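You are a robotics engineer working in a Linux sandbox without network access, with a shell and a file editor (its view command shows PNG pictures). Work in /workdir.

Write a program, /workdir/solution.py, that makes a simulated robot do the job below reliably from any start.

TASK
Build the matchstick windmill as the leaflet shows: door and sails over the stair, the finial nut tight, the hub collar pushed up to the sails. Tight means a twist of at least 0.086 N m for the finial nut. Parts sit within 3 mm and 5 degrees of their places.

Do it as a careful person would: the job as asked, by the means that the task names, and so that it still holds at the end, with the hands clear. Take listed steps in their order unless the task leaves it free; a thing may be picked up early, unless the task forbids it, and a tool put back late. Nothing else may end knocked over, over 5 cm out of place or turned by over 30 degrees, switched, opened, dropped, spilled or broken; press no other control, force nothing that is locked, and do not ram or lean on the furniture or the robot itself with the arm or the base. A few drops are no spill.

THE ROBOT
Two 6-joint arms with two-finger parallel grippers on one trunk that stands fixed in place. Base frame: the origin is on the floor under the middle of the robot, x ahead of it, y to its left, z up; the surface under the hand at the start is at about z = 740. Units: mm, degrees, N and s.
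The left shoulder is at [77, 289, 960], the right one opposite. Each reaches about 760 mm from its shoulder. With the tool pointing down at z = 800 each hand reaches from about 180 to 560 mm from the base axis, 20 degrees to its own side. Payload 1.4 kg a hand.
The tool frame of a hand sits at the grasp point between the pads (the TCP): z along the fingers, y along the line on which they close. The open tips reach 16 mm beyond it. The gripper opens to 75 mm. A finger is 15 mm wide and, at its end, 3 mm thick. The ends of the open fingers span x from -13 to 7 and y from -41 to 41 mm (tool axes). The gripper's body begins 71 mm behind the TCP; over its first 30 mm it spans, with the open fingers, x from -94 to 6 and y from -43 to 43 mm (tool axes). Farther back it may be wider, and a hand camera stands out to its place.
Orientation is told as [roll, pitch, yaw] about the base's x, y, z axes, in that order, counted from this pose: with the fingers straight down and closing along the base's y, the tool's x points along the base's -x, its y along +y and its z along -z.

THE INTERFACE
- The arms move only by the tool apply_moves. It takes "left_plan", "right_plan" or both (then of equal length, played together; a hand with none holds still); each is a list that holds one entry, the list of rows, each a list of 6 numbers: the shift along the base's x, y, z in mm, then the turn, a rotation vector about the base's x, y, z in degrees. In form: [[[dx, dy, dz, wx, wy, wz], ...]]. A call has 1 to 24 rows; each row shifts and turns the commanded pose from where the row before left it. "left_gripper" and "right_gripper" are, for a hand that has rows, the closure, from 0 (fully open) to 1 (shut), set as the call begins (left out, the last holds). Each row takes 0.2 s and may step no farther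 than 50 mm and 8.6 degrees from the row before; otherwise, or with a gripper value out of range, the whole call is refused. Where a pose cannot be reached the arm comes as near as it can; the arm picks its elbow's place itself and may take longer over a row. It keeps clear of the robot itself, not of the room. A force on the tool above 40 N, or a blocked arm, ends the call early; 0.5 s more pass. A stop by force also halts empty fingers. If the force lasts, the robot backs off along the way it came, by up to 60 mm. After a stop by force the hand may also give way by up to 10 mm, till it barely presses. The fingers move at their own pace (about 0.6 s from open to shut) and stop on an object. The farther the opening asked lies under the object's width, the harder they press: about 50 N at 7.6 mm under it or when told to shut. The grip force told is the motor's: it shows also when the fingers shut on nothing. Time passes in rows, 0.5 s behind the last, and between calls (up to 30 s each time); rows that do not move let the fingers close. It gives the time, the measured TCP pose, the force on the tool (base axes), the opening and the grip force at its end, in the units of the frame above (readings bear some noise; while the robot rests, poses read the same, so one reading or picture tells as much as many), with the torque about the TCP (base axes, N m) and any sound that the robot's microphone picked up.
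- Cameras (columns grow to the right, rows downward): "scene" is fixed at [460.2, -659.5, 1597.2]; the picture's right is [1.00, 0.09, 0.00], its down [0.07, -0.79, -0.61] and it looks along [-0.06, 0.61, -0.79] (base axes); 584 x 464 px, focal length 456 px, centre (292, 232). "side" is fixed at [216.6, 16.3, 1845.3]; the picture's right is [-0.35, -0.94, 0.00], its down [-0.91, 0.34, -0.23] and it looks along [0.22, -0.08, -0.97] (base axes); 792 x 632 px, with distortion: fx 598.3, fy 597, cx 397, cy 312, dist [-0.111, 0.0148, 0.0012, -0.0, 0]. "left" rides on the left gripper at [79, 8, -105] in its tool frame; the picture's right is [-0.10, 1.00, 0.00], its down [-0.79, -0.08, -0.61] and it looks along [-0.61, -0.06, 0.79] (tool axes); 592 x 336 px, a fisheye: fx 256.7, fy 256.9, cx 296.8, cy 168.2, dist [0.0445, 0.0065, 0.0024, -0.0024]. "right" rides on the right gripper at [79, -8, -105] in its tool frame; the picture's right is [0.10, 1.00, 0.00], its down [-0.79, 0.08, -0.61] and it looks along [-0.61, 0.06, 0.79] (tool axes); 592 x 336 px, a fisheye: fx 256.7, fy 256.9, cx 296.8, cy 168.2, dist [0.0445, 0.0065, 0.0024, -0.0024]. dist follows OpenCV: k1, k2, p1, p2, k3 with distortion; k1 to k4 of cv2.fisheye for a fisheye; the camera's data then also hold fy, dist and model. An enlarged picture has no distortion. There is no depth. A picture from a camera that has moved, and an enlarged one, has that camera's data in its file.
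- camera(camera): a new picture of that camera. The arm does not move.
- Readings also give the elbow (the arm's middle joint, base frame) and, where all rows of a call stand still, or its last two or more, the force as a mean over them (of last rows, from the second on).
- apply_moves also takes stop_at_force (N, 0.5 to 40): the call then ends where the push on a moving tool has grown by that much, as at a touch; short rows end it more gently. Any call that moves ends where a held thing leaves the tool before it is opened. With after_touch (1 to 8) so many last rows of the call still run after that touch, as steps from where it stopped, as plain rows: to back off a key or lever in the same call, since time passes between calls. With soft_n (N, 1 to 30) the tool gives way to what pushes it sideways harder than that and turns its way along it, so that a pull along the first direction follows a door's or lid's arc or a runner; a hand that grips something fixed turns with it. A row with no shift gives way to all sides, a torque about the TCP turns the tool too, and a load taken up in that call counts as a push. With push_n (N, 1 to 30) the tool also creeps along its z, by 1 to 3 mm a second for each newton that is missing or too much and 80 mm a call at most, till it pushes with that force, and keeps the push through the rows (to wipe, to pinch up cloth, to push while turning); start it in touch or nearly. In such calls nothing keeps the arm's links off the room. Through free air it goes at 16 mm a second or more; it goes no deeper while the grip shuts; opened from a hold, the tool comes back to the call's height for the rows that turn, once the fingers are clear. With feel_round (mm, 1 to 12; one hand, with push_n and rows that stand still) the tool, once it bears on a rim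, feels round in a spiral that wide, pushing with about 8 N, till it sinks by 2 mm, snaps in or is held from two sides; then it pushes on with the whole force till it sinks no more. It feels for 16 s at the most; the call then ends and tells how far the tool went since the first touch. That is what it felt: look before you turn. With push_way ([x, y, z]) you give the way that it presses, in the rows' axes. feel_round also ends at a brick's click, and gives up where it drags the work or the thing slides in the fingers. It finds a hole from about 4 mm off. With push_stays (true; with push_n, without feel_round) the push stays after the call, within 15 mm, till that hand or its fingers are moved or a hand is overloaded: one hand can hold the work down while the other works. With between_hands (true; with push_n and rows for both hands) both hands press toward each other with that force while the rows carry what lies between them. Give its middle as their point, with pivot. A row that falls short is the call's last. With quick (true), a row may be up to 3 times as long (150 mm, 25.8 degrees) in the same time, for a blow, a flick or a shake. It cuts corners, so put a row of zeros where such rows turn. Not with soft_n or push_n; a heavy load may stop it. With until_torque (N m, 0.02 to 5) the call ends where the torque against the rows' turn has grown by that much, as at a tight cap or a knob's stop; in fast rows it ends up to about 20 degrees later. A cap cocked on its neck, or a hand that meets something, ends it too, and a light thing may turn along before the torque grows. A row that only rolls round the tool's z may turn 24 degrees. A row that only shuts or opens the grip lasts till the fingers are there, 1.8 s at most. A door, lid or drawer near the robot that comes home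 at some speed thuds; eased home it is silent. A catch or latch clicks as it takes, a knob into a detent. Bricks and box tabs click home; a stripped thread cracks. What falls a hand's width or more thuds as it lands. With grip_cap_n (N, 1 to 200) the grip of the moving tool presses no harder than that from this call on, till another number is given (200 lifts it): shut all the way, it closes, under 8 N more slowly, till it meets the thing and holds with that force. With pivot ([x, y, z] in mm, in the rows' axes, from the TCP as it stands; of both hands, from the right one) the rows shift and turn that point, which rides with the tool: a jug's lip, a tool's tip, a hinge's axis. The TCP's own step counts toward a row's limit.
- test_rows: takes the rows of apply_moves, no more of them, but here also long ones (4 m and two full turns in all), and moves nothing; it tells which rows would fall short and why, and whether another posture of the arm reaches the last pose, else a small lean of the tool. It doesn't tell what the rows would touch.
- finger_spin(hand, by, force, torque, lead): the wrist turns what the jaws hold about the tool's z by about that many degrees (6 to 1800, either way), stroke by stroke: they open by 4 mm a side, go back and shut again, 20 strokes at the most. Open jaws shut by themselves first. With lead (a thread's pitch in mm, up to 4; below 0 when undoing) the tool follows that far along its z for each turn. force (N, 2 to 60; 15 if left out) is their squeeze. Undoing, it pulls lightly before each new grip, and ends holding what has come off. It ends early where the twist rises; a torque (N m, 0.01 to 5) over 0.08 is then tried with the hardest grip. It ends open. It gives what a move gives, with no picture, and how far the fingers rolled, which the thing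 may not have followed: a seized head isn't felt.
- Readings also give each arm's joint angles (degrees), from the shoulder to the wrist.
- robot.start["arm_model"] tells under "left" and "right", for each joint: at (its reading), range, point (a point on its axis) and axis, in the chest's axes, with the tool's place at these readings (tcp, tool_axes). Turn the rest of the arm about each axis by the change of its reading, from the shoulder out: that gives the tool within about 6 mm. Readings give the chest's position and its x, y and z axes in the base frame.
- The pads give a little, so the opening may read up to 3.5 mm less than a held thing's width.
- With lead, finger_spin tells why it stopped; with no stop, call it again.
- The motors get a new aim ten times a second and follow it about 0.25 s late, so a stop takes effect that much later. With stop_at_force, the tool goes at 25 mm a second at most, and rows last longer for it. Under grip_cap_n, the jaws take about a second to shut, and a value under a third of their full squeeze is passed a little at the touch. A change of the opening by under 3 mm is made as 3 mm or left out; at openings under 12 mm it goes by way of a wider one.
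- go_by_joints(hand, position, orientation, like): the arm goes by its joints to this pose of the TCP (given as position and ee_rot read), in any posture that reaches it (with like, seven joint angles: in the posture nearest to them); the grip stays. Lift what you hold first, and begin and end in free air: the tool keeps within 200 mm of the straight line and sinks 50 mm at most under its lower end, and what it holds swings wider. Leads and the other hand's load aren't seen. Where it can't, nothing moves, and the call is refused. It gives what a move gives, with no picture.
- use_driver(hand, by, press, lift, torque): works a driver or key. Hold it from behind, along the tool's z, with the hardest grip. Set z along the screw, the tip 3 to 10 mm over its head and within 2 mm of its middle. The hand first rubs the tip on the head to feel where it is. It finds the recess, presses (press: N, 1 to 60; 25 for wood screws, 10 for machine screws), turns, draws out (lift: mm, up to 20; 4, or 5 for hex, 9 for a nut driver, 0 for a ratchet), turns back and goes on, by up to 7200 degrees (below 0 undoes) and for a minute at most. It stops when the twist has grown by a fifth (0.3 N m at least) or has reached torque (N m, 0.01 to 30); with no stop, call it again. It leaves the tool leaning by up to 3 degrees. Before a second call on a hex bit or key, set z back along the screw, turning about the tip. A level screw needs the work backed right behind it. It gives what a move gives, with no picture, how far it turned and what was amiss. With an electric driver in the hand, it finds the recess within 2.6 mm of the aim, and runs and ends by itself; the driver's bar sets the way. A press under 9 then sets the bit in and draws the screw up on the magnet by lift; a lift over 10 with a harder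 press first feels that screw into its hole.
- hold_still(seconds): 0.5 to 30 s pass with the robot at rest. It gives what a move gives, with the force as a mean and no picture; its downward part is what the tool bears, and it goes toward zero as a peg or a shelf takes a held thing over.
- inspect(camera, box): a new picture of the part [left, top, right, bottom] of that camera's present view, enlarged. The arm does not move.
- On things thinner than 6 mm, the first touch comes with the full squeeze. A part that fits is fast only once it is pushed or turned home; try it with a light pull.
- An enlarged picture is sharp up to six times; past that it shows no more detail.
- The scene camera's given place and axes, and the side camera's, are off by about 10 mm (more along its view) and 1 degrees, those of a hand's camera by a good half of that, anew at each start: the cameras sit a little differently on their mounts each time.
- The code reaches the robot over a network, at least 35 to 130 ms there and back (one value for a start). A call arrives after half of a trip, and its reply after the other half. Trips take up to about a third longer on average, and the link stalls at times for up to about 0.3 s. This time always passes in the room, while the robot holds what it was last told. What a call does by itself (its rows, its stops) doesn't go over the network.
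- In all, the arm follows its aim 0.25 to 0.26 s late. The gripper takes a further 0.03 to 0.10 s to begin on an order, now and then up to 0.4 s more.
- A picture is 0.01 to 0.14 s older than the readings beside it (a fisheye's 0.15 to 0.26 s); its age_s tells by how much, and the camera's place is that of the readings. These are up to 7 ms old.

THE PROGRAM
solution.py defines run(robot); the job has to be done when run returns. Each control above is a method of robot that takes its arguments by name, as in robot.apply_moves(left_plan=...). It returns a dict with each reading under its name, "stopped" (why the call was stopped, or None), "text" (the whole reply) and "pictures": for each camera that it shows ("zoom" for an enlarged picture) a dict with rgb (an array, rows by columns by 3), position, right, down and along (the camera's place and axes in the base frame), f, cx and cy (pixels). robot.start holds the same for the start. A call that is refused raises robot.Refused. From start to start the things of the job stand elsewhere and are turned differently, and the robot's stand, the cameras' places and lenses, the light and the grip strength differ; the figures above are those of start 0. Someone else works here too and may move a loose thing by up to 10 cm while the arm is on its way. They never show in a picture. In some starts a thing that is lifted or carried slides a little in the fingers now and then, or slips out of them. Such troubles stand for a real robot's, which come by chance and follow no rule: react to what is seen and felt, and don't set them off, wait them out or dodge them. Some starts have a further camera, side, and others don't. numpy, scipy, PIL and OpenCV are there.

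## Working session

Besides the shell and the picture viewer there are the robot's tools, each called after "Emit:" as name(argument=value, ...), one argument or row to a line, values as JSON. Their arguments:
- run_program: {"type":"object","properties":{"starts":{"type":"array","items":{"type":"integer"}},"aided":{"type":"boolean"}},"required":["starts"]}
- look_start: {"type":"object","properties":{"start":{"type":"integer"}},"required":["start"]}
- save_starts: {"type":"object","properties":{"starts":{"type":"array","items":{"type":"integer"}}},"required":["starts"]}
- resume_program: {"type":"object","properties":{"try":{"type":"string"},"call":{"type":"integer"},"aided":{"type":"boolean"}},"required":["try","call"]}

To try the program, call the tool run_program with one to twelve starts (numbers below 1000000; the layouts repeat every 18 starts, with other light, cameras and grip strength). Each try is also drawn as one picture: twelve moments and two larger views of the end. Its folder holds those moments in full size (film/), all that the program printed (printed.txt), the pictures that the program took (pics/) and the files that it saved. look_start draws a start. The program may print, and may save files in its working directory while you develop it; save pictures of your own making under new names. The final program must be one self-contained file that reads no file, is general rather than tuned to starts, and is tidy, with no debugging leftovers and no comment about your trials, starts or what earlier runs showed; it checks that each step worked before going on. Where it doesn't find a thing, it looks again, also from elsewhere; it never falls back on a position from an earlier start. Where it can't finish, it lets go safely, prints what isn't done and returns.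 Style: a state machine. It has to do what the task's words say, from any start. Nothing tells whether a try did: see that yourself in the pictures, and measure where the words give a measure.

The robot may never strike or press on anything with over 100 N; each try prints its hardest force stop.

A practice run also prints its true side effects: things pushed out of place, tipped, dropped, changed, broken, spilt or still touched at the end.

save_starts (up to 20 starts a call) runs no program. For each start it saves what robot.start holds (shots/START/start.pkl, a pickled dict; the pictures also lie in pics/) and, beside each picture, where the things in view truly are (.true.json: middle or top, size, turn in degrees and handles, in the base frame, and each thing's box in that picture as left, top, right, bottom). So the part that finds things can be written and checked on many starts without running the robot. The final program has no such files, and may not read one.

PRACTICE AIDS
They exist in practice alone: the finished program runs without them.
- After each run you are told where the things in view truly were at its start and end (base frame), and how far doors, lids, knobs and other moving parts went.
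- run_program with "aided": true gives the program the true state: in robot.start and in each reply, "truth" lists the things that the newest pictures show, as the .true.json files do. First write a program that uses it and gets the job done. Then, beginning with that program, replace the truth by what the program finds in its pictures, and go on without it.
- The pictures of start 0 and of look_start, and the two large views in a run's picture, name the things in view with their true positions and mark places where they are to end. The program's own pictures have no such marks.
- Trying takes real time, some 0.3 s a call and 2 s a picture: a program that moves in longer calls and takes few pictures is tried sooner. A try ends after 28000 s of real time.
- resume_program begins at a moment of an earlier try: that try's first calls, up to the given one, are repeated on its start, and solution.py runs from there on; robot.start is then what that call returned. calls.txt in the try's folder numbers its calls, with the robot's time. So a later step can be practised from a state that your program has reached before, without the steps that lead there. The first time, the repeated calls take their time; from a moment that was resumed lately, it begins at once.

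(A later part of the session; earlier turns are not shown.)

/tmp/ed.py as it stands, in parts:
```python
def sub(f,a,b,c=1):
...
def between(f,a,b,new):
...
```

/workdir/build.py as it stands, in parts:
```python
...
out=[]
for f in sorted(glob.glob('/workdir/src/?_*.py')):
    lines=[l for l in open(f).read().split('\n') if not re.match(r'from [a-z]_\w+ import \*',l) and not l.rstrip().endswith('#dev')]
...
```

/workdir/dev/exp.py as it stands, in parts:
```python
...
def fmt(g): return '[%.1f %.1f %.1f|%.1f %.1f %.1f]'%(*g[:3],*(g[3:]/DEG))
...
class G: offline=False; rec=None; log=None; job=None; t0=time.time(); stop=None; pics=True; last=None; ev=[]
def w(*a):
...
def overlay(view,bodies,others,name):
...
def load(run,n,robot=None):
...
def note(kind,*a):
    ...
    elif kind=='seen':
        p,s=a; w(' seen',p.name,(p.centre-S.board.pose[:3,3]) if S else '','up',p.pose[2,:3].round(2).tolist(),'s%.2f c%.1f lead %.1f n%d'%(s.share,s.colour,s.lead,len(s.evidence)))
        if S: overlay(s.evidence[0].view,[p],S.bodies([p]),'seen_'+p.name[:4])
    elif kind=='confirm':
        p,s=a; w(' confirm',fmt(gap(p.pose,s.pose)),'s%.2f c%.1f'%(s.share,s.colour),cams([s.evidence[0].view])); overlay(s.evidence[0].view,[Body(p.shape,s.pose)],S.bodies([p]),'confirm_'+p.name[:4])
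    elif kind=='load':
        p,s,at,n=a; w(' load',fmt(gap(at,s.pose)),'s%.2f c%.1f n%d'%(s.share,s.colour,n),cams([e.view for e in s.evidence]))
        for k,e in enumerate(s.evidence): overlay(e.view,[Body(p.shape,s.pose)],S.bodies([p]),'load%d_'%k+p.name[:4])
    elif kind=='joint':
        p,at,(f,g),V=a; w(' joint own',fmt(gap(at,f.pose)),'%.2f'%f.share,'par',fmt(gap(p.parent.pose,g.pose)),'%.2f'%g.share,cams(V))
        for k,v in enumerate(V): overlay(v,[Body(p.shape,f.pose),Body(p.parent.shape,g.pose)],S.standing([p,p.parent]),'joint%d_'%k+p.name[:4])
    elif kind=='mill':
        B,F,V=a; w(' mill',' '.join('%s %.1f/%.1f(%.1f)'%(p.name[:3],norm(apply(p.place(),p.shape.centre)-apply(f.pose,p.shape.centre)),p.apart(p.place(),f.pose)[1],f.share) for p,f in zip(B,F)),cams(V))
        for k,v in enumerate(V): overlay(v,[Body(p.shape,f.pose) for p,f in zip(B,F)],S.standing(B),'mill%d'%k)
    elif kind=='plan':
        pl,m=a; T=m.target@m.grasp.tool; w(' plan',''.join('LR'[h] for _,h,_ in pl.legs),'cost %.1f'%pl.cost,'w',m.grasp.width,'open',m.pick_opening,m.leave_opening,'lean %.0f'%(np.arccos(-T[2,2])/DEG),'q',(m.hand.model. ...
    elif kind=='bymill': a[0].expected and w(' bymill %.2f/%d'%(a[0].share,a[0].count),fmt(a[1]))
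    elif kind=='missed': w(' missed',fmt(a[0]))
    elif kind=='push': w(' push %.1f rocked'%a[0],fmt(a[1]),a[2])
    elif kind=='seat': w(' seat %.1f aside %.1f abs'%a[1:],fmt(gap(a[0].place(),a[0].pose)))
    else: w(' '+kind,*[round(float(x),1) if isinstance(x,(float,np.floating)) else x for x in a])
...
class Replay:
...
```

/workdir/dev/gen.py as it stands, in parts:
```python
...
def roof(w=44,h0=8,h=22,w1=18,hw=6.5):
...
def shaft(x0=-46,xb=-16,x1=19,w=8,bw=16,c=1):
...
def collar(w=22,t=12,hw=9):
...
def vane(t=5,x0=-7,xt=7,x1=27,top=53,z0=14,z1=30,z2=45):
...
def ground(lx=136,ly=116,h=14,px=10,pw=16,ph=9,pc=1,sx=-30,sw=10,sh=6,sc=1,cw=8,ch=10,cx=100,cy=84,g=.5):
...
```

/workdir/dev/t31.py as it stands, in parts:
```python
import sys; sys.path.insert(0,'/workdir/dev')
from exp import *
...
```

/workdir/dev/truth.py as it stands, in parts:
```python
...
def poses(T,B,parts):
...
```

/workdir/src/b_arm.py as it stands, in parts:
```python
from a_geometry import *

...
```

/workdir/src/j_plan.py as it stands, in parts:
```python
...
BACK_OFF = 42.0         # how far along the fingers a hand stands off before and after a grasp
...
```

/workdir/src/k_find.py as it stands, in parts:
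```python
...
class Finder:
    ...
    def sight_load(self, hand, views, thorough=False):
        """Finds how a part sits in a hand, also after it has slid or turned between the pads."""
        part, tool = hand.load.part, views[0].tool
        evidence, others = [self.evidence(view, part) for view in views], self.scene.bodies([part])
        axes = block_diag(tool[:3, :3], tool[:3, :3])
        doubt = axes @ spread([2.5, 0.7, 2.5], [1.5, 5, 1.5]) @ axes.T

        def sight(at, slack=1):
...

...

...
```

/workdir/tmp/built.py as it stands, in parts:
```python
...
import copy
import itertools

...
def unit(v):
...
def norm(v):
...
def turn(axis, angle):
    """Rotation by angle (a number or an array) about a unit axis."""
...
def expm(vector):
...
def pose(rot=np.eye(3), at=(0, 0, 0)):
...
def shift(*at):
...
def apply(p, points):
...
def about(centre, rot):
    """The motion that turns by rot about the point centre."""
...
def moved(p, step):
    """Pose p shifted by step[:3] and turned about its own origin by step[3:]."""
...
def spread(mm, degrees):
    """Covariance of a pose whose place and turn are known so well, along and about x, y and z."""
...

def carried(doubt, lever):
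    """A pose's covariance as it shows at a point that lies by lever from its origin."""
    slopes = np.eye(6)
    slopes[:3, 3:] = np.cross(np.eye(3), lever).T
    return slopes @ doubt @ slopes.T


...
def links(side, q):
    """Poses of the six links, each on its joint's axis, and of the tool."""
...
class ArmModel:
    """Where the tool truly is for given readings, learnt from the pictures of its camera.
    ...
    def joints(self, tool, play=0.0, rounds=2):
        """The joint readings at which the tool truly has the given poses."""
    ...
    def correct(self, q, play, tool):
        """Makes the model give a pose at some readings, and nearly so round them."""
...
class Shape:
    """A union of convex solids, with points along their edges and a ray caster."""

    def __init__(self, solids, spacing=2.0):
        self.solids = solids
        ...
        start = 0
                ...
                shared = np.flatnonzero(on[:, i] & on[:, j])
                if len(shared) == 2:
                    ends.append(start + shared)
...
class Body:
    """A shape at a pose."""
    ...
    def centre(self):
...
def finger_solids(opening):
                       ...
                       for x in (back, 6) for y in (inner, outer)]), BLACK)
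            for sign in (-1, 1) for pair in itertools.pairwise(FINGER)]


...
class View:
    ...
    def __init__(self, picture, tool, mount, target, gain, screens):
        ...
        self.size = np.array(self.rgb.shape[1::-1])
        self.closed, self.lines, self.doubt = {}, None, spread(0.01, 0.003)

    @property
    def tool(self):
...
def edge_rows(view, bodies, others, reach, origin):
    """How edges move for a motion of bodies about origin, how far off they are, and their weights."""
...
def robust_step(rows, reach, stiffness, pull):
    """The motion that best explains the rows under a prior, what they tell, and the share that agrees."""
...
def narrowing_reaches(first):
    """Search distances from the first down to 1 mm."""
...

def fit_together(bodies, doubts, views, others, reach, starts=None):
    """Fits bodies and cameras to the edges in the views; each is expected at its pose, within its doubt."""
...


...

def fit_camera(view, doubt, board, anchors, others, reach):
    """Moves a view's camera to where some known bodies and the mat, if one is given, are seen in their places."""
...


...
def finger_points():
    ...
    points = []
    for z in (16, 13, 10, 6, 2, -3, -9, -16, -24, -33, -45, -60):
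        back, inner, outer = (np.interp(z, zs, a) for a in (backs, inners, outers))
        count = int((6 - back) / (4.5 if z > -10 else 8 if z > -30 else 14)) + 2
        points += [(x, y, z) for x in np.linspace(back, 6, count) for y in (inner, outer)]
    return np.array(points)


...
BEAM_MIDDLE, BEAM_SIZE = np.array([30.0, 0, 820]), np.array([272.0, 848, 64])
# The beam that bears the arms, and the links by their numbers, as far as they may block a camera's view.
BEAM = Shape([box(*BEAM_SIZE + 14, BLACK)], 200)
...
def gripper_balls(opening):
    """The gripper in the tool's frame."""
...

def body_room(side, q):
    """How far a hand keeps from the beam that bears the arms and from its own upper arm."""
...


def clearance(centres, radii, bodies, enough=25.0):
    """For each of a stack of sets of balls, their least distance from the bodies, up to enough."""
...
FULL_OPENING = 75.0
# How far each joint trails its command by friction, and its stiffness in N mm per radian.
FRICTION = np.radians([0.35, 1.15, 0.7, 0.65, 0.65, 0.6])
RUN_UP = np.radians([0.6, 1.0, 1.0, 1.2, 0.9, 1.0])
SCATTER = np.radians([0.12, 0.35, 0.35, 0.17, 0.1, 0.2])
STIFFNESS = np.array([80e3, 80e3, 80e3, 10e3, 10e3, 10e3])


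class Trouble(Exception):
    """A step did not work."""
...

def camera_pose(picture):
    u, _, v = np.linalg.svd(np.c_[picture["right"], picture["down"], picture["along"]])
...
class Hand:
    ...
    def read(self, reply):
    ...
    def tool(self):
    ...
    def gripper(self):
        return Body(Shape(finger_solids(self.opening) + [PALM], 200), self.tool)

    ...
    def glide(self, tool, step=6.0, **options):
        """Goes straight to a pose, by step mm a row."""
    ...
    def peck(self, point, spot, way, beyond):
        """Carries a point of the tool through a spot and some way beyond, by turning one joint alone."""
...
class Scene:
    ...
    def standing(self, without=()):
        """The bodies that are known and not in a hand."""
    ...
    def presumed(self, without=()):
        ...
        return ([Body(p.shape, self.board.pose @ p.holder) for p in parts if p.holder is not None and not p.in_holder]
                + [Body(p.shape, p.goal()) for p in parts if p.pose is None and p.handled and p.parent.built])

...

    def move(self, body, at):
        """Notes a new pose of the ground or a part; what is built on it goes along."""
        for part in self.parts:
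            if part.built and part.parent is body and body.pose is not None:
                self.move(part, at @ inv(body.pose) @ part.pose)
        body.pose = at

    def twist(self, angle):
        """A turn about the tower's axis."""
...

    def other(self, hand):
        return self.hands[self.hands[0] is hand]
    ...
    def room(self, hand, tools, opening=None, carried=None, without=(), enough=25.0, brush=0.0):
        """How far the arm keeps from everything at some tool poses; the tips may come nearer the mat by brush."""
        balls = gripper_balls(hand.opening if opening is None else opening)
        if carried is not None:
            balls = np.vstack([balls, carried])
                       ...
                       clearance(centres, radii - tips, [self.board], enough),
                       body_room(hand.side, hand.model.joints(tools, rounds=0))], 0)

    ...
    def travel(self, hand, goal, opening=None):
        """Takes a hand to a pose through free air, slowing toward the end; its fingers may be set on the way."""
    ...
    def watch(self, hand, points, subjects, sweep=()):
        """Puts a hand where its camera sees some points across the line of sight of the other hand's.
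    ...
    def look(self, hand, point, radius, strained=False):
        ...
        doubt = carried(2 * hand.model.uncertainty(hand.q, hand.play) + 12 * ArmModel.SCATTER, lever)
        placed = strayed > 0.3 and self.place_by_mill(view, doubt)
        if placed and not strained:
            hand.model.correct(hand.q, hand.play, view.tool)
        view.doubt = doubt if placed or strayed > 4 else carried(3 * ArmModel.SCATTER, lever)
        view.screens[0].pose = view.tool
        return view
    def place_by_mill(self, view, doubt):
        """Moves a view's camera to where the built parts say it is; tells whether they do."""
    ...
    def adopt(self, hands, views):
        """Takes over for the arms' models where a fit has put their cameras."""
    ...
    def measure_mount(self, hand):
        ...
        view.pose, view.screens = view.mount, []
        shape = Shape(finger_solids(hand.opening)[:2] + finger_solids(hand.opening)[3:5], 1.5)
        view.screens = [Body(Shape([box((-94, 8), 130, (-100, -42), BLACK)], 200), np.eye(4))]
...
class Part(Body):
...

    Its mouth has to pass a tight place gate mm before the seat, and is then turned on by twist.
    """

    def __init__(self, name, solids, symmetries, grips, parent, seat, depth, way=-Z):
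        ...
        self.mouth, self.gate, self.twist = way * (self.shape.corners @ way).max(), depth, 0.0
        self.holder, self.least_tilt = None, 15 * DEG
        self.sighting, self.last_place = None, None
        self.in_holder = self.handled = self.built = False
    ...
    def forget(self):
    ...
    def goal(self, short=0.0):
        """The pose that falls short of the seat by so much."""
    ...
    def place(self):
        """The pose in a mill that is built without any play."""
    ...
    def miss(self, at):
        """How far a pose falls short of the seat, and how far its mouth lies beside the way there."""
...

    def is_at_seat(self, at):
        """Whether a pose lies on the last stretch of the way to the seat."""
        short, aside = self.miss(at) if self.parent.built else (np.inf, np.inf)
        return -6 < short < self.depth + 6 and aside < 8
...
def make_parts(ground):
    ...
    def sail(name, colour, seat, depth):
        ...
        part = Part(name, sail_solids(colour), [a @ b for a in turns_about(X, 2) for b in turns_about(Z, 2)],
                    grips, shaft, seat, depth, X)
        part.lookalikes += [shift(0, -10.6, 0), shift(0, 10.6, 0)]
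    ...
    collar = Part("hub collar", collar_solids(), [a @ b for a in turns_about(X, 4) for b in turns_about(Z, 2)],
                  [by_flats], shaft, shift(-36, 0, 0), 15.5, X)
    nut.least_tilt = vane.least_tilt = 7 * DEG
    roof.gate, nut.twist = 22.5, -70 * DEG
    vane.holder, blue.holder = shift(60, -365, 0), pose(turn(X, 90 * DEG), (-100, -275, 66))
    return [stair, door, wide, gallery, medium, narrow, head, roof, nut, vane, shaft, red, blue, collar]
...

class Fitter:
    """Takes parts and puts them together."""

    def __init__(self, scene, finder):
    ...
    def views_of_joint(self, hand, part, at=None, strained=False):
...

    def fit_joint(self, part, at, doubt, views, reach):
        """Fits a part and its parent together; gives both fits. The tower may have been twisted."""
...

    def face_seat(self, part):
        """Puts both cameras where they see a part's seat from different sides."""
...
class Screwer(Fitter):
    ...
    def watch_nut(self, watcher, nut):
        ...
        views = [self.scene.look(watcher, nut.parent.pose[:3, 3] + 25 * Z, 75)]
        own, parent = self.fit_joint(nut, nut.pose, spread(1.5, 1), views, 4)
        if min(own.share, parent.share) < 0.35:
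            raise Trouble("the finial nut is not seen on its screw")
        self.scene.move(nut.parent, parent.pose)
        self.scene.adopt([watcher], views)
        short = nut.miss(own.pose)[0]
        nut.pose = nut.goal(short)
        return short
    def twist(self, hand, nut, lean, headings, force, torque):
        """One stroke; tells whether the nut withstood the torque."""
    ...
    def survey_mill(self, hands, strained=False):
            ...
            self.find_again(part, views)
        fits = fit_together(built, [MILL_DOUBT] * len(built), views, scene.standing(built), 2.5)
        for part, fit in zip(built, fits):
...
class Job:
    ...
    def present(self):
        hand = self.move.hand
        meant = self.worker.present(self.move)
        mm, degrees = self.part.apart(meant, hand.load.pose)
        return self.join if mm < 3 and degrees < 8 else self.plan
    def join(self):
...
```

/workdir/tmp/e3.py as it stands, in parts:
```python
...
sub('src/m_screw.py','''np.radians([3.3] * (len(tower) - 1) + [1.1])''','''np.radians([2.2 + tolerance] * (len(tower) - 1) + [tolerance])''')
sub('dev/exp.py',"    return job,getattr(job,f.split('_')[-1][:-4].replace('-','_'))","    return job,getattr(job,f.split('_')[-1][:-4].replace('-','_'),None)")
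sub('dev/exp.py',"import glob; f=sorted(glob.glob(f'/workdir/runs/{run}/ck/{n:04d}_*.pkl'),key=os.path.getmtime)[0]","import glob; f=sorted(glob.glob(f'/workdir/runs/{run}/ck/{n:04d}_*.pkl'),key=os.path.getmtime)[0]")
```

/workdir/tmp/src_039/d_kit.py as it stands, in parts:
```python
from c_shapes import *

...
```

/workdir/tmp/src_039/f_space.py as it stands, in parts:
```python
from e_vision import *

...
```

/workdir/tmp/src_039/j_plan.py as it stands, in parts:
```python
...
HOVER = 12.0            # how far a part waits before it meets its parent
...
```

```bash
cd /workdir; export OMP_NUM_THREADS=1 OPENBLAS_NUM_THREADS=1; rm -rf tmp/cam; cp -r src tmp/src_040; cat dev/ed.py; cat > tmp/e1.py <<'E'
import sys; sys.path.insert(0,'/workdir/dev')
from ed import *
sub('a_geometry','''def carried(doubt, lever):
    """A pose's covariance as it shows at a point that lies by lever from its origin."""
    slopes = np.eye(6)
    slopes[:3, 3:] = np.cross(np.eye(3), lever).T
    return slopes @ doubt @ slopes.T
''','''def carrying(lever):
    """How a pose's small motion shows at a point that lies by lever from its origin."""
    slopes = np.eye(6)
    slopes[:3, 3:] = np.cross(np.eye(3), lever).T
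    return slopes


def carried(doubt, lever):
    """A pose's covariance as it shows at a point that lies by lever from its origin."""
    return carrying(lever) @ doubt @ carrying(lever).T


def oriented(doubt, at):
    """A covariance that is given in the axes of a pose, in the base's axes."""
    axes = block_diag(at[:3, :3], at[:3, :3])
    return axes @ doubt @ axes.T
''')
sub('c_shapes','''with points along their edges and a ray caster."""

    def __init__(self, solids, spacing=2.0):''','''with a ray caster and points along the edges of the first traced ones."""

    def __init__(self, solids, spacing=2.0, traced=99):''')
sub('c_shapes','if len(shared) == 2:','if len(shared) == 2 and len(self.first) < traced:')
sub('d_kit','for sign in (-1, 1) for pair in itertools.pairwise(FINGER)]','for pair in itertools.pairwise(FINGER) for sign in (-1, 1)]')
sub('h_scene','Shape(finger_solids(hand.opening)[:2] + finger_solids(hand.opening)[3:5], 1.5)','Shape(finger_solids(hand.opening)[:4], 1.5)')
sub('f_space','''    for z in (16, 13, 10, 6, 2, -3, -9, -16, -24, -33, -45, -60):
        back, inner, outer = (np.interp(z, zs, a) for a in (backs, inners, outers))
        count = int((6 - back) / (4.5 if z > -10 else 8 if z > -30 else 14)) + 2
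        points += [(x, y, z) for x in np.linspace(back, 6, count) for y in (inner, outer)]
''','''    for z in (16, 13, 10, 6, 2, -3, -9, -16, -24, -33, -45, -60):
        back, inner, outer = (np.interp(z, zs, a) for a in (backs, inners, outers))
        count = int((6 - back) / (4.5 if z > -10 else 8 if z > -30 else 14)) + 2
        points += [(x, y, z) for x in np.linspace(back, 6, count) for y in (inner, outer)]
    points += [(6, np.interp(z, zs, inners), z) for z in (-12, -20, -28, -37, -41, -50, -55)]
''')
sub('f_space','''# The beam that bears the arms, and the links''','''MAST_PLACE, MAST_RADIUS = np.array([-40.0, 0]), 36.0
# The beam that bears the arms, and the links''')
between('f_space','def body_room','def clearance','''def body_room(side, q, opening=0.0):
    """How far a hand keeps from the beam that bears the arms, from the mast on it and from its own upper arm."""
    frames = links(side, q)
    fingers = [(x, sign * (opening / 2 + y), z, 19) for x, y, z in ((-28, 7, -10), (-64, 22, -46)) for sign in (-1, 1)]
    balls = np.vstack([BODY_BALLS[[0, 3, 12, 15, 16, 18, -2, -1]], [(0, y, -70, 14) for y in (-50, 50)], fingers])
    centres = np.concatenate([apply(frames[6], balls[:, :3]), apply(frames[3], LINK_BALLS[3][:, :3])], -2)
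    radii = np.r_[balls[:, 3], LINK_BALLS[3][:, 3]]
    beam = norm(np.maximum(np.abs(centres - BEAM_MIDDLE) - BEAM_SIZE / 2, 0))
    mast = norm(centres[..., :2] - MAST_PLACE) - MAST_RADIUS
    arm = norm(centres[..., None, :] - apply(frames[1], np.outer([-50, 0, 50, 100, 150], Z))[..., None, :, :])
    return (np.min([beam, mast, arm.min(-1) - 40], 0) - radii).min(-1)


''')
sub('h_scene','''        balls = gripper_balls(hand.opening if opening is None else opening)
        if carried''','''        opening = hand.opening if opening is None else opening
        balls = gripper_balls(opening)
        if carried''')
sub('h_scene','body_room(hand.side, hand.model.joints(tools, rounds=0))], 0)','body_room(hand.side, hand.model.joints(tools, rounds=0), opening)], 0)')
sub('e_vision','''        self.closed, self.lines, self.doubt = {}, None, spread(0.01, 0.003)
''','''        self.closed, self.lines, self.doubt, self.on = {}, None, spread(0.01, 0.003), None
''')
between('e_vision','def fit_together','def fit_camera','''class Guess(Body):
    """A body that is expected at a pose, within a doubt, and that moves with the thing that it is on."""

    def __init__(self, shape, at, doubt, on=None):
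        super().__init__(shape, at)
        self.doubt, self.on = doubt, on


def joint_stiffness(things):
    """The inverse of the covariance of all the poses of some guesses and views."""
    own = np.eye(6 * len(things)).reshape(len(things), 6, len(things), 6)
    for k, thing in enumerate(things):
        if thing.on:
            own[k, :, things.index(thing.on)] = -carrying(thing.pose[:3, 3] - thing.on.pose[:3, 3])
    own = own.reshape(6 * len(things), -1)
    return own.T @ block_diag(*(np.linalg.inv(thing.doubt) for thing in things)) @ own


def fit_together(bodies, views, others, reach, starts=()):
    """Moves some guesses and the views' cameras until the edges are where the pictures show them."""
    things, shapes = bodies + views, [body.shape for body in bodies]
    expected, stiffness = [thing.pose for thing in things], joint_stiffness(things)
    screens = [list(others) + [screen for screen in view.screens if screen.shape not in shapes] for view in views]
    for body, start in zip(bodies, starts):
        body.pose = start
    for reach in narrowing_reaches(reach):
        rows = []
        for (b, body), (v, view) in itertools.product(enumerate(bodies), enumerate(views)):
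            rest = [other for other in bodies if other is not body] + screens[v]
            own, *measured = edge_rows(view, [body], rest, reach, body.pose[:3, 3])
            slopes = np.zeros((len(own), len(things), 6))
            slopes[:, b], slopes[:, len(bodies) + v] = own, -own @ carrying(body.pose[:3, 3] - view.pose[:3, 3])
            rows.append((slopes.reshape(len(own), 6 * len(things)), *measured))
        pull = stiffness @ np.concatenate([gap(thing.pose, at) for thing, at in zip(things, expected)])
        step, told, agreeing = robust_step(rows, reach, stiffness, pull)
        for thing, own in zip(things, step.reshape(-1, 6)):
            thing.pose = moved(thing.pose, own)
    doubt = np.linalg.inv(told + stiffness)
    counts = np.cumsum([len(row[0]) for row in rows])[len(views) - 1::len(views)]
    return [Fit(body.pose, doubt[6 * b:6 * b + 6, 6 * b:6 * b + 6], own)
            for b, (body, own) in enumerate(zip(bodies, np.split(agreeing, counts)))]


def fit_shape(shape, expected, doubt, views, others, reach, start=None):
    """Fits one shape and leaves the cameras as they are."""
    views = [copy.copy(view) for view in views]
    return fit_together([Guess(shape, expected, doubt)], views, others, reach, [] if start is None else [start])[0]


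''')
sub('m_screw','fit_together(built, [MILL_DOUBT] * len(built), views, scene.standing(built), 2.5)','fit_together([Guess(part.shape, part.pose, MILL_DOUBT) for part in built], views, scene.standing(built), 2.5)')
sub('g_hand','''STIFFNESS = np.array([80e3, 80e3, 80e3, 10e3, 10e3, 10e3])
''','')
sub('g_hand','''# How far each joint trails its command by friction, and its stiffness in N mm per radian.
''','''# For each joint: how far it trails its command by friction, the run-up that it needs, and how its stops scatter.
''')
sub('g_hand','''def camera_pose(picture):''','''@functools.lru_cache(200)
def gripper_shape(side, opening):
    """Each side has a shape of its own, by which its gripper is told from the other."""
    return Shape(finger_solids(opening) + [PALM], 3, traced=4)


def camera_pose(picture):''')
sub('g_hand','Body(Shape(finger_solids(self.opening) + [PALM], 200), self.tool)','Body(gripper_shape(self.side, round(self.opening * 4) / 4), self.tool)')
sub('a_geometry','import itertools','import functools\nimport itertools')
sub('k_find','''        axes = block_diag(tool[:3, :3], tool[:3, :3])
        doubt = axes @ spread([2.5, 0.7, 2.5], [1.5, 5, 1.5]) @ axes.T
''','''        doubt = oriented(spread([2.5, 0.5, 2.5], [1.2, 5, 1.2]), tool)
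''')
sub('h_scene','''        placed = strayed > 0.3 and self.place_by_mill(view, doubt)
        if placed and not strained:
            hand.model.correct(hand.q, hand.play, view.tool)
        view.doubt = doubt if placed or strayed > 4 else carried(3 * ArmModel.SCATTER, lever)
''','''        if strayed > 4 and not strained and self.place_by_mill(view, doubt):
            hand.model.correct(hand.q, hand.play, view.tool)
        view.doubt = doubt if strayed > 4 else carried(3 * ArmModel.SCATTER, lever)
''')
sub('h_scene','''    def other(self, hand):''','''    def lean(self, push, height):
        """The tilt of the tower that shifts what is at a height by a level push."""
        foot = apply(self.ground.pose, TOWER_ON_GROUND) + 25 * unit(push)
        return about(foot, expm(np.cross(Z, push) / (height - foot[2])))

    def other(self, hand):''')
# parts
sub('i_parts','''    Its mouth has to pass a tight place gate mm before the seat, and is then turned on by twist.
''','''    Its mouth has to pass a tight place on its guide gate mm before the seat, and is then turned on
    by twist. From catch mm beyond the gate it stays on by itself.
''')
sub('i_parts','''        self.holder, self.least_tilt = None, 15 * DEG
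''','''        self.level = abs(way[2]) < 0.5
        self.guide, self.catch = parent, 6 if self.level else 2
        self.holder, self.least_tilt = None, 15 * DEG
''')
sub('i_parts','''    def is_at_seat(self, at):''','''    def skew(self):
        """The motion by which the guide is off its seat on the parent."""
        return np.eye(4) if self.guide is self.parent else self.guide.pose @ inv(self.guide.goal())

    def entered(self, at):
        """How far the mouth has got beyond the gate."""
        return self.gate - self.miss(inv(self.skew()) @ at)[0]

    def is_caught(self):
        return self.pose is not None and self.is_at_seat(self.pose) and self.entered(self.pose) > self.catch

    def is_at_seat(self, at):''')
sub('i_parts','grips, shaft, seat, depth, X)','grips, head, shaft.seat @ seat, depth, X)')
sub('i_parts','[by_flats], shaft, shift(-36, 0, 0), 15.5, X)','[by_flats], head, shaft.seat @ shift(-36, 0, 0), 15.5, X)')
sub('i_parts','''    roof.gate, nut.twist = 22.5, -70 * DEG
''','''    roof.gate, nut.twist, vane.catch = 22.5, -70 * DEG, 5
    red.guide = blue.guide = collar.guide = shaft
''')
sub('i_parts','if self.parent.built else (np.inf, np.inf)','if self.guide.built else (np.inf, np.inf)')
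sub('h_scene','p.handled and p.parent.built])','p.handled and p.guide.built])')

between('l_work','    def fit_joint','    def face_seat','''    def disturbance(self, part, views, reach, pushed):
        """The lean or the twist of the tower with which a part's parent is best seen."""
        scene, parent, tries = self.scene, part.parent, []
        leans = [scene.lean(share * pushed * part.way, parent.centre[2]) for share in (0.5, 1) if part.level and pushed > 3]
        for motion in [np.eye(4)] + leans + [scene.twist(angle * DEG) for angle in (-6, 6, -12, 12, -18)]:
            others = [Body(body.shape, motion @ body.pose) if body in scene.built_on(parent) else body
                      for body in scene.standing([part, parent])]
            fit = fit_shape(parent.shape, motion @ parent.pose, TOWER_PLAY * (reach / 2.5) ** 2, views, others, reach)
            tries.append((fit.share - (0.02 if len(tries) <= len(leans) else 0.12) * bool(tries), motion))
            if len(tries) > len(leans) and max(share for share, _ in tries) > 0.6:
                break
        return max(tries, key=lambda option: option[0])[1]

    def fit_joint(self, part, at, views, reach, hand=None, pushed=0.0):
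        """Fits a part together with its parent, what else is on that, and the hand that holds it; gives fits by body."""
        scene, parent = self.scene, part.parent
        on_ground = parent is scene.ground
        motion = np.eye(4) if on_ground else self.disturbance(part, views, reach, pushed)
        play = (GROUND_PLAY if on_ground else TOWER_PLAY) * (reach / 2.5) ** 2
        guesses = {parent: Guess(parent.shape, motion @ parent.pose, play)}
        for other in scene.built_on(parent):
            guesses[other] = Guess(other.shape, motion @ other.pose, SEAT_PLAY[other.level], guesses[parent])
        if hand:
            guesses[hand] = Guess(hand.gripper().shape, views[0].tool, spread(0.25, 0.1), views[0])
            guesses[part] = Guess(part.shape, at, oriented(GRIP_PLAY, views[0].tool), guesses[hand])
        else:
            guesses[part] = Guess(part.shape, motion @ at, spread(1.5, 3), guesses[parent])
        fits = dict(zip(guesses, fit_together(list(guesses.values()), views, scene.standing(guesses), reach)))
        note('joint', part, at, fits, views)  #dev
        return fits

    def take_over(self, part, fits, strained=False):
        """Notes the fitted poses. Under strain the mill gives way a little, so the parent's pose at rest is kept."""
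        if not strained:
            self.scene.move(part.parent, fits[part.parent].pose)
        back = part.parent.pose @ inv(fits[part.parent].pose)
        for other in self.scene.built_on(part.parent):
            if fits[other].share > 0.4:
                self.scene.move(other, back @ fits[other].pose)
        self.scene.move(part, back @ fits[part].pose)

    def measure(self, hand, strained=False, thorough=False):
        """Finds the held part and the mill from both cameras; tells by how much the mill has given way."""
        part, views = hand.load.part, self.views_of_joint(hand, hand.load.part, strained=strained)
        reach = 4 if strained or thorough else 2.5
        pushed = part.miss(part.pose)[0] - part.miss(views[0].tool @ hand.load.pose)[0] if strained else 0
        fits = self.fit_joint(part, views[0].tool @ hand.load.pose, views, reach, hand, pushed)
        if thorough or fits[part].share < 0.5:
            self.finder.sight_load(hand, [copy.copy(view) for view in views], thorough)
            fits = self.fit_joint(part, views[0].tool @ hand.load.pose, views, reach, hand, pushed)
        if min(fits[part].share, fits[part.parent].share) < 0.42:
            raise Trouble(f"the {part.name} and its seat are not seen well")
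        hand.load.pose = inv(views[0].tool) @ fits[part].pose
        if not strained:
            self.scene.adopt([hand, self.scene.other(hand)], views)
        given = norm(gap(part.parent.pose, fits[part.parent].pose)[:3])
        self.take_over(part, fits, strained)
        return given

    def hold_at(self, hand, short):
        """The tool's pose that holds the part so far short of its seat."""
        return hand.load.part.goal(short) @ inv(hand.load.pose)

    def present(self, move):
        """Brings the held part before its seat and the other camera to watch, and checks how it is held."""
        scene, hand, part = self.scene, move.hand, move.hand.load.part
        meant = hand.load.pose = hand.load.pose @ inv(move.target) @ part.goal()
        scene.travel(hand, self.hold_at(hand, part.depth + HOVER))
        points = apply(np.array([part.goal(0), part.goal(part.depth + 4)]), part.skin.samples[:10])
        ends = [self.hold_at(hand, 0)] + [about(part.goal()[:3, 3], turn(Z, share * part.twist)) @ self.hold_at(hand, 0)
                                          for share in (0.5, 1) if part.twist]
        scene.watch(scene.other(hand), points.reshape(-1, 3), [part.parent], ends + [ends[-1] @ shift(0, 0, -BACK_OFF)])
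        self.measure(hand, thorough=True)
        return meant

    def enter(self, hand):
        """Gets the held part's mouth past the tight place."""
        part, random = hand.load.part, self.finder.random
        for attempt in range(8):
            hand.glide(part.skew() @ self.hold_at(hand, part.depth + 4), 3)
            self.measure(hand)
            gate, way = part.skew() @ part.goal(part.gate - 0.3), (part.skew() @ part.parent.pose)[:3, :3] @ part.way
            aside = np.cross(way, random.normal(size=3)) * 0.4 * (attempt > 2)
            hand.peck(apply(hand.load.pose, part.mouth), apply(gate, part.mouth) + aside, way, 4.5)
            note('peck', attempt, part.entered(hand.tool @ hand.load.pose), hand.force)  #dev
            if not part.level and 0 < part.entered(hand.tool @ hand.load.pose) < 3.5:
                hand.glide(self.hold_at(hand, part.gate - 6), 2)
            if part.entered(hand.tool @ hand.load.pose) > 1:
                self.measure(hand, strained=True)
                note('entered', part.entered(part.pose), hand.force)  #dev
                if part.entered(part.pose) > 1.5:
                    return
        raise Trouble(f"the {part.name} does not go on")

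    def push_home(self, hand):
        """Slides the held part along, step by step, until it is at its seat or goes no farther."""
        part, stalls, given = hand.load.part, 0, 0
        short = part.miss(part.pose)[0]
        while short > SEATED + 0.6 * stalls and stalls < 3:
            beyond = 0.5 + 1.5 * stalls + (not part.level)
            hand.glide(self.hold_at(hand, max(short - (9 if part.level else 40), -beyond)), 3)
            given = self.measure(hand, strained=True)
            before, short = short, part.miss(part.pose)[0]
            note('push', short, given, hand.force)  #dev
            stalls += before - short < 2
        if not part.is_caught():
            raise Trouble(f"the {part.name} does not slide on")
        if part.level and given > 3:
            hand.glide(self.hold_at(hand, short - 1), 3)

    def check_seat(self, part, hand):
        """Finds from both cameras how far a part that is not held falls short of its seat; None if it is not there."""
        expected = np.clip(0 if part.pose is None else part.miss(part.pose)[0], 0, part.depth)
        views, part.built = self.views_of_joint(hand, part, part.goal(expected)), False
        fits = self.fit_joint(part, part.goal(expected), views, 3)
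        if fits[part.parent].share > 0.42 and fits[part].share < 0.7:
            self.take_over(part, fits)
            tries = [fit_shape(part.shape, part.goal(short), spread(1.5, 3), views, self.scene.standing([part]), 3)
                     for short in np.arange(0, part.depth + 2, 4)]
            best = max(tries, key=lambda fit: fit.share)
            if best.share > fits[part].share + 0.05:
                fits = self.fit_joint(part, best.pose, views, 2)
        if min(fits[part].share, fits[part.parent].share) < 0.42 or fits[part].count < 15:
            part.forget()
            return None
        self.scene.adopt([hand, self.scene.other(hand)], views)
        self.take_over(part, fits)
        note('seat', part, *part.miss(part.pose))  #dev
        return part.miss(part.pose)[0]

''')
sub('l_work','''

class Fitter:''','''# How far, between two looks, the ground may move, the tower's top, a part on it (upright or level) and a held part.
GROUND_PLAY, TOWER_PLAY = spread([0.5, 0.5, 0.1], [0.1, 0.1, 0.5]), spread([1, 1, 0.4], [1, 1, 2])
SEAT_PLAY = {False: spread(0.3, [0.7, 0.7, 1.5]), True: spread([1.5, 0.6, 0.6], 1.5)}
GRIP_PLAY = spread([1, 0.25, 1], [0.7, 2, 0.7])


class Fitter:''')
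sub('h_scene','''    def move(self, body, at):
        """Notes a new pose of the ground or a part; what is built on it goes along."""
        for part in self.parts:
            if part.built and part.parent is body and body.pose is not None:
                self.move(part, at @ inv(body.pose) @ part.pose)
''','''    def built_on(self, body):
        return [part for part in self.parts if part.built and part.parent is body]

    def move(self, body, at):
        """Notes a new pose of the ground or a part; what is built on it goes along."""
        for part in self.built_on(body) if body.pose is not None else ():
            self.move(part, at @ inv(body.pose) @ part.pose)
''')
sub('m_screw','''        own, parent = self.fit_joint(nut, nut.pose, spread(1.5, 1), views, 4)
        if min(own.share, parent.share) < 0.35:
            raise Trouble("the finial nut is not seen on its screw")
        self.scene.move(nut.parent, parent.pose)
        self.scene.adopt([watcher], views)
        short = nut.miss(own.pose)[0]
''','''        fits = self.fit_joint(nut, nut.pose, views, 4)
        if min(fits[nut].share, fits[nut.parent].share) < 0.35:
            raise Trouble("the finial nut is not seen on its screw")
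        self.take_over(nut, fits)
        self.scene.adopt([watcher], views)
        short = nut.miss(nut.pose)[0]
''')
sub('l_work','''        for other in scene.built_on(parent):
            guesses[other]''','''        for other in scene.built_on(parent):
            guesses[other]''')
E
python3 tmp/e1.py; sed -n '/    def confirm/,/    def sight_load/p' src/k_find.py;  sed -n '/    def search/,/    def confirm/p' src/k_find.py
```

```text
def sub(f,a,b,c=1):
    f='/workdir/'+f; s=open(f).read(); assert a in s,(f,a[:60]); open(f,'w').write(s.replace(a,b,c))
def between(f,a,b,new):
    f='/workdir/'+f; s=open(f).read(); i=s.index(a); j=s.index(b,i+1) if b else len(s); open(f,'w').write(s[:i]+new+s[j:])
    def confirm(self, hand, part):
        """Checks and refines a loose part's pose from where a hand is."""
        evidence = [self.evidence(self.scene.look(hand, part.centre, part.shape.radius + 25), part)]
        doubt = spread(1, 2) if part.in_holder else LEVEL if self.is_level(part) else spread(1.5, 3)
        sighting = Sighting(part, part.pose, doubt, evidence, self.scene.bodies([part]), 4)
        note('confirm', part, sighting)  #dev
        mm, degrees = part.apart(sighting.pose, part.pose)
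        shown = sighting.sharp or sighting.share > (0.35 if part.in_holder else 0.5) and sighting.colour > 0.2
        if shown and mm < 5 and degrees < 12:
            part.pose = sighting.pose
        elif sighting := self.identify(part, evidence):
            self.record(part, sighting)
            raise Trouble(f"the {part.name} lies otherwise than was thought")
        else:
            raise Missing(part)

    def sight_load(self, hand, views, thorough=False):
    def search(self, part):
        """Looks for a part round where it was last and then all over the table, from changing directions."""
        scene = self.scene
        if part.holder is not None:
            self.look_in_holder(part)
            part.last_place = (scene.board.pose @ part.holder)[:3, 3]
        points = apply(scene.board.pose, [(x, y * side, 0) for side in (1, -1) for x, y in PATCHES])
        if part.last_place is not None:
            points = np.vstack([(*part.last_place[:2], MAT_HEIGHT), points[np.argsort(norm(points - part.last_place))]])
        for swing in np.radians([0, 50, -50] + self.random.uniform(-10, 10, 3)):
            views = []
            for point in points:
                if part.pose is not None:
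                    return
                with contextlib.suppress(NoWay):
                    views = views[-3:] + [self.view_of_patch(scene.hands[int(point[1] < 200 * swing)], point, swing)]
                    self.record_all(views, part)
        if part.pose is None:
            raise NotFound(f"the {part.name} is not to be found")

    def is_level(self, part):
        return (part.ups @ part.pose[2, :3]).max() > np.cos(2 * DEG)

    def is_clear(self, part):
        """Whether the views so far leave no doubt how a part lies."""
        sighting = part.sighting
        if sighting is None or part.in_holder:
            return True
        sights = sighting.sights()
        return (sighting.lead > 2 and self.shown(part, part.pose, sighting.evidence).max() > 0.7
                and (self.is_level(part) or (sights @ sights.T).min() < np.cos(25 * DEG)))

    def view_from_elsewhere(self, part):
        """A close view of a part from a direction unlike those from which it has been seen."""
        scene, options = self.scene, []
        for hand in scene.hands:
            tools, sights = scene.viewpoints(hand, part.centre, (230, 300, 380))
            costs = (4 * (unit(sights) @ part.sighting.sights().T).max(1) + norm(sights) / 300
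                     + 3 * (unit(sights)[:, 2] + 0.6) ** 2)
            options.append((np.sort(costs)[:8].mean() if len(costs) else np.inf, hand, tools, costs))
        for _, hand, tools, costs in sorted(options, key=lambda option: option[0]):
            with contextlib.suppress(NoWay):
                scene.park(scene.other(hand))
                scene.go_to_best(hand, tools, costs, apply(part.pose, part.skin.samples[:12]), [part])
                return scene.look(hand, part.centre, part.shape.radius + 35)
        raise NoWay(f"no camera gets a view of the {part.name}")

    def examine(self, part):
        """Looks at a part from further directions until it is clear how it lies."""
        for _ in range(3):
            if not self.is_clear(part):
                new = self.evidence(self.view_from_elsewhere(part), part)
                stayed = new.weigh(part.skin, part.pose[None])[0, 0] > 0
                sighting = self.identify(part, [new] + part.sighting.evidence[:4 * stayed], part.centre)
                if sighting is None:
                    raise Missing(part)
                self.record(part, sighting)

    def confirm(self, hand, part):Traceback (most recent call last):
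  File "/workdir/tmp/e1.py", line 3, in <module>
    sub('a_geometry','''def carried(doubt, lever):
    ~~~^^^^^^^^^^^^^^^^^^^^^^^^^^^^^^^^^^^^^^^^^^^
        """A pose's covariance as it shows at a point that lies by lever from its origin."""
        ^^^^^^^^^^^^^^^^^^^^^^^^^^^^^^^^^^^^^^^^^^^^^^^^^^^^^^^^^^^^^^^^^^^^^^^^^^^^^^^^^^^^
    ...<18 lines>...
        return axes @ doubt @ axes.T
        ^^^^^^^^^^^^^^^^^^^^^^^^^^^^
    ''')
    ^^^^
  File "/workdir/dev/ed.py", line 2, in sub
    f='/workdir/'+f; s=open(f).read(); assert a in s,(f,a[:60]); open(f,'w').write(s.replace(a,b,c))
                       ~~~~^^^
FileNotFoundError: [Errno 2] No such file or directory: '/workdir/a_geometry'
```

```bash
cd /workdir; export OMP_NUM_THREADS=1 OPENBLAS_NUM_THREADS=1; cat > dev/ed.py <<'E'
def path(f): return '/workdir/'+f if '.' in f else '/workdir/src/'+f+'.py'
def sub(f,a,b,c=1):
    f=path(f); s=open(f).read(); assert a in s,(f,a[:60]); open(f,'w').write(s.replace(a,b,c))
def between(f,a,b,new):
    f=path(f); s=open(f).read(); i=s.index(a); j=s.index(b,i+1) if b else len(s); open(f,'w').write(s[:i]+new+s[j:])
E
python3 tmp/e1.py; cat > tmp/e2.py <<'E'
import sys; sys.path.insert(0,'/workdir/dev')
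from ed import *
between('dev/exp.py',"    elif kind=='joint':","    elif kind=='mill':",'''    elif kind=='joint':
        p,at,F,V=a; H=[h for h in F if isinstance(h,Hand)]; f,g=F[p],F[p.parent]
        w(' joint own',fmt(gap(at,f.pose)),'%.2f'%f.share,'par',fmt(gap(p.parent.pose,g.pose)),'%.2f'%g.share,*['hand %s %.2f'%(fmt(gap(h.tool,F[h].pose)),F[h].share) for h in H],' '.join('%.1f'%F[b].share for b in F if b not in (p,p.parent,*H)))
        B=[Body(b.gripper().shape if b in H else b.shape,x.pose) for b,x in F.items()]
        for k,v in enumerate(V):
            v=copy.copy(v); v.screens=[s for s in v.screens if s.shape not in [b.shape for b in B]]; overlay(v,B,S.standing(list(F)),'joint%d_'%k+p.name[:4])
''')
sub('dev/exp.py',"    elif kind=='push': w(' push %.1f rocked'%a[0],fmt(a[1]),a[2])\n","")
sub('n_job','''        meant = self.worker.present(self.move)
        mm, degrees''','''        meant = self.worker.present(self.move)
        mm, degrees''')
E
python3 tmp/e2.py; cat > dev/t32.py <<'E'
# offline: measure() on recorded picture pairs, starting from a checkpoint
import sys; sys.path.insert(0,'/workdir/dev')
from exp import *
def go(run,ck,steps):
    G.offline=True; G.until=1e9; R=Replay(run,ck); job,_=load(run,ck,R); S=job.scene; W=job.worker; hand=next(h for h in S.hands if h.load); part=hand.load.part
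    n=ck
    for target,strained in steps:
        # feed moves, skipping pictures, up to the pair that ends with call `target`
        for k in range(n+1,target-1):
            nm,kk,d=pickle.load(open(f'/workdir/runs/{run}/r/{k:04d}.pkl','rb'))
            if nm=='apply_moves':
                h=S.hands['right_plan' in kk]; b=h.q; h.read(d); h.play=np.clip(h.play+(h.q-b)/ArmModel.BACKLASH,-1,1)
        R.n=G.rec.n=target-2; n=target; t=time.time()
        S.locate=lambda *a: None
        try: g=W.measure(hand,strained); w('   -> entered %.1f aside %.1f given %.1f  %.1fs'%(part.entered(part.pose),part.miss(inv(part.skew())@part.pose)[1],g,time.time()-t),(inv(part.goal())@part.pose)[:3,3])
        except Trouble as e: w('!!',e)
if __name__=='__main__':
    go('040_start19',651,[(654,False),(662,True),(665,True)])
    go('040_start18',565,[(568,False),(575,False),(589,True),(592,False)])
    go('040_start18',922,[(925,False),(942,True),(945,True)])
    go('040_start18',1050,[(1054,False),(1060,True),(1063,False),(1074,True),(1077,True)])
    go('040_start18',1171,[(1174,False),(1184,True),(1187,True),(1190,True)])
E
rm -rf tmp/o; python3 dev/t32.py 2>&1 | cut -c1-200
```

```text
653  bymill 0.63/121 [-4.6 0.2 -1.0|-0.3 -0.3 -0.2]
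654  joint own [-0.7 -0.3 0.4|-0.3 -1.0 -0.2] 0.03 par [-0.6 -0.2 -0.1|0.0 0.6 -0.1] 0.87 hand [-1.0 -0.2 0.3|-0.3 -0.6 -0.3] 0.28 0.9 0.8
654  load [-5.9 -0.3 -13.4|-0.9 24.3 -0.4] s0.14 c2.0 n5 cam 0.00/0 0.79/103
654 !! the tail vane is not seen in the hand
662  joint own [4.9 -1.4 2.3|-0.2 0.6 0.1] 0.50 par [-1.4 -0.1 -0.2|-0.1 0.8 -0.3] 0.91 hand [4.5 -1.3 1.7|-0.2 0.4 0.1] 0.58 0.9 0.7
662    -> entered -0.7 aside 3.6 given 1.4  0.5s [-3.  -2.  13.7]
665  joint own [3.0 -1.5 0.4|-0.0 -0.5 0.2] 0.45 par [-1.6 -0.3 -0.4|0.2 0.2 -0.7] 0.89 hand [3.1 -1.5 0.7|0.0 0.1 0.1] 0.63 1.0 0.7
665  load [-0.0 -0.4 -0.8|-0.1 -0.7 -0.3] s0.63 c1.8 n5 cam 0.00/0 0.81/124
665  joint own [0.1 -0.1 0.0|0.1 -0.1 -0.0] 0.55 par [-1.6 -0.4 -0.3|0.1 0.3 -0.7] 0.94 hand [3.4 -1.6 0.7|0.1 0.3 0.1] 0.56 1.0 0.7
665    -> entered -0.7 aside 5.2 given 1.7  1.2s [ 5.  -1.6 13.7]
568  joint own [0.8 -0.3 -1.0|-0.1 0.2 -0.0] 0.68 par [-0.1 -0.4 0.0|0.0 0.0 -0.0] 0.89 hand [-0.2 -0.4 -1.2|0.0 -0.1 -0.0] 0.67 1.0 0.6
568    -> entered -6.3 aside 1.7 given 0.4  0.4s [-1.   1.4 19.3]
575  joint own [-0.3 -0.3 -0.6|-0.2 -0.0 0.0] 0.65 par [-0.1 -0.3 -0.1|-0.2 -0.1 -0.0] 0.81 hand [-0.2 -0.3 0.0|-0.1 -0.0 -0.0] 0.64 0.9 0.7
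575    -> entered -0.4 aside 2.3 given 0.4  0.4s [-2.   1.2 13.4]
589  joint own [0.4 -1.1 0.9|0.2 -0.4 -0.2] 0.72 par [-0.7 -1.1 -0.1|-0.0 0.2 -0.9] 0.82 hand [-0.2 -1.2 0.7|0.0 -0.4 -0.2] 0.73 1.0 0.7
589    -> entered -0.2 aside 1.7 given 1.3  0.9s [ 0.9  1.5 13.2]
592  joint own [0.2 -0.5 0.3|-0.3 -0.2 -0.0] 0.67 par [-0.7 -0.3 -0.0|0.0 0.2 -0.4] 0.91 hand [0.1 -0.5 -0.0|-0.0 -0.1 -0.0] 0.70 1.0 0.7
592    -> entered -7.9 aside 3.0 given 0.7  0.4s [ 1.3  2.7 20.9]
925  joint own [-0.1 0.2 -0.2|0.1 -0.0 0.0] 0.57 par [0.2 0.3 -0.3|0.1 0.1 -0.1] 0.89 hand [-0.1 0.1 0.0|-0.0 -0.0 -0.0] 0.83 0.9 0.7 0.0 0.7
925    -> entered -5.8 aside 1.3 given 0.5  0.8s [-35.7  -0.5  -1.8]
942  joint own [-0.1 0.6 0.2|0.3 -0.1 0.0] 0.55 par [3.2 0.4 0.6|0.1 1.3 -1.8] 0.91 hand [-0.5 -0.2 -1.4|-0.3 0.3 -0.0] 0.79 0.9 0.7 0.0 0.7
942    -> entered -0.9 aside 1.1 given 3.3  0.9s [-30.5  -1.9  -3.5]
945  joint own [-0.0 -0.3 -1.0|-0.5 -0.1 -0.2] 0.61 par [19.3 1.2 2.5|-0.4 10.3 -3.4] 0.47 hand [0.0 0.7 -0.2|0.2 -0.2 0.0] 0.69 0.5 0.0 0.0 0.5
945    -> entered 2.1 aside 15.7 given 19.5  1.3s [-27.2  -5.1 -17.3]
1053  bymill 0.76/407 [0.6 0.2 -0.1|-0.1 0.1 -0.2]
1054  joint own [0.6 -0.1 -0.5|0.0 0.1 0.0] 0.58 par [0.6 0.0 -0.1|0.1 -0.1 -0.2] 0.75 hand [0.7 -0.3 0.2|0.1 0.1 0.1] 0.49 0.9 0.5 0.3 0.6 0.7
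1054    -> entered -2.4 aside 2.6 given 0.6  1.4s [-24.7  -5.3  -0.6]
1060  joint own [0.2 -0.7 -1.2|-0.0 -0.0 0.2] 0.59 par [3.8 0.4 -0.2|0.1 0.8 0.1] 0.70 hand [0.1 -0.8 -0.7|-0.0 -0.0 0.0] 0.46 1.0 0.7 0.3 0.5 0.7
1060    -> entered -0.5 aside 1.5 given 3.8  1.6s [-23.1  -4.4  -0.3]
1063  joint own [0.2 1.1 -0.9|0.2 -0.1 0.3] 0.54 par [0.7 0.0 -0.0|0.1 0.1 0.1] 0.82 hand [0.2 0.6 0.6|-0.0 -0.2 -0.0] 0.32 1.0 0.6 0.4 0.6 0.7
1063    -> entered -3.9 aside 3.1 given 0.7  1.2s [-26.4  -5.1  -2.2]
1074  joint own [0.7 -1.1 0.4|-0.2 0.1 0.1] 0.58 par [4.6 0.2 0.1|-0.0 1.3 0.2] 0.73 hand [1.0 -0.8 -0.8|-0.1 0.3 0.2] 0.49 1.0 0.7 0.4 0.5 0.7
1074    -> entered -0.3 aside 2.3 given 4.6  1.5s [-22.7  -5.5  -0.3]
1077  joint own [-0.8 0.3 -1.5|0.2 0.6 0.1] 0.58 par [11.1 -0.0 1.4|0.0 5.3 0.1] 0.67 hand [-0.4 0.4 -1.1|0.1 0.3 0.0] 0.42 1.0 0.6 0.2 0.7 0.7
1077    -> entered 1.1 aside 15.2 given 11.2  1.5s [-21.  -18.2  -0.7]
1174  joint own [-0.8 -0.1 -0.2|0.0 -0.9 0.2] 0.77 par [1.4 -0.5 -0.1|0.3 0.1 0.5] 0.78 hand [-1.4 -0.1 0.3|0.0 -0.2 0.1] 0.73 1.0 0.0 0.0 0.9 0.8 0.6
1174    -> entered -5.8 aside 1.8 given 1.5  1.0s [-21.5   2.9  -3.9]
1184  joint own [0.3 -0.8 -0.5|-0.3 0.3 0.4] 0.79 par [5.5 -0.5 0.8|0.1 0.5 3.1] 0.86 hand [0.6 -0.9 -0.6|-0.3 0.1 0.4] 0.81 0.8 0.0 0.0 0.8 0.6 0.6
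1184    -> entered -0.3 aside 1.9 given 5.6  1.3s [-16.    2.2  -4.5]
1187  joint own [0.5 -0.3 -0.9|0.3 -0.1 0.3] 0.76 par [9.9 -0.3 1.7|-0.3 -0.1 0.0] 0.89 hand [0.4 -0.4 -0.8|0.3 0.1 0.4] 0.76 1.0 0.0 0.0 0.8 0.8 0.6
1187    -> entered -0.3 aside 1.9 given 10.0  1.3s [-15.5   2.2  -5.1]
1190  joint own [0.2 0.1 -1.0|-0.0 -0.0 0.0] 0.76 par [14.4 -0.2 2.2|0.0 1.1 0.1] 0.85 hand [0.2 0.2 -1.0|-0.1 0.2 -0.0] 0.75 1.0 0.0 0.0 0.9 0.8 0.7
1190    -> entered -0.5 aside 2.0 given 14.6  1.3s [-15.3   2.6  -5.9]
```

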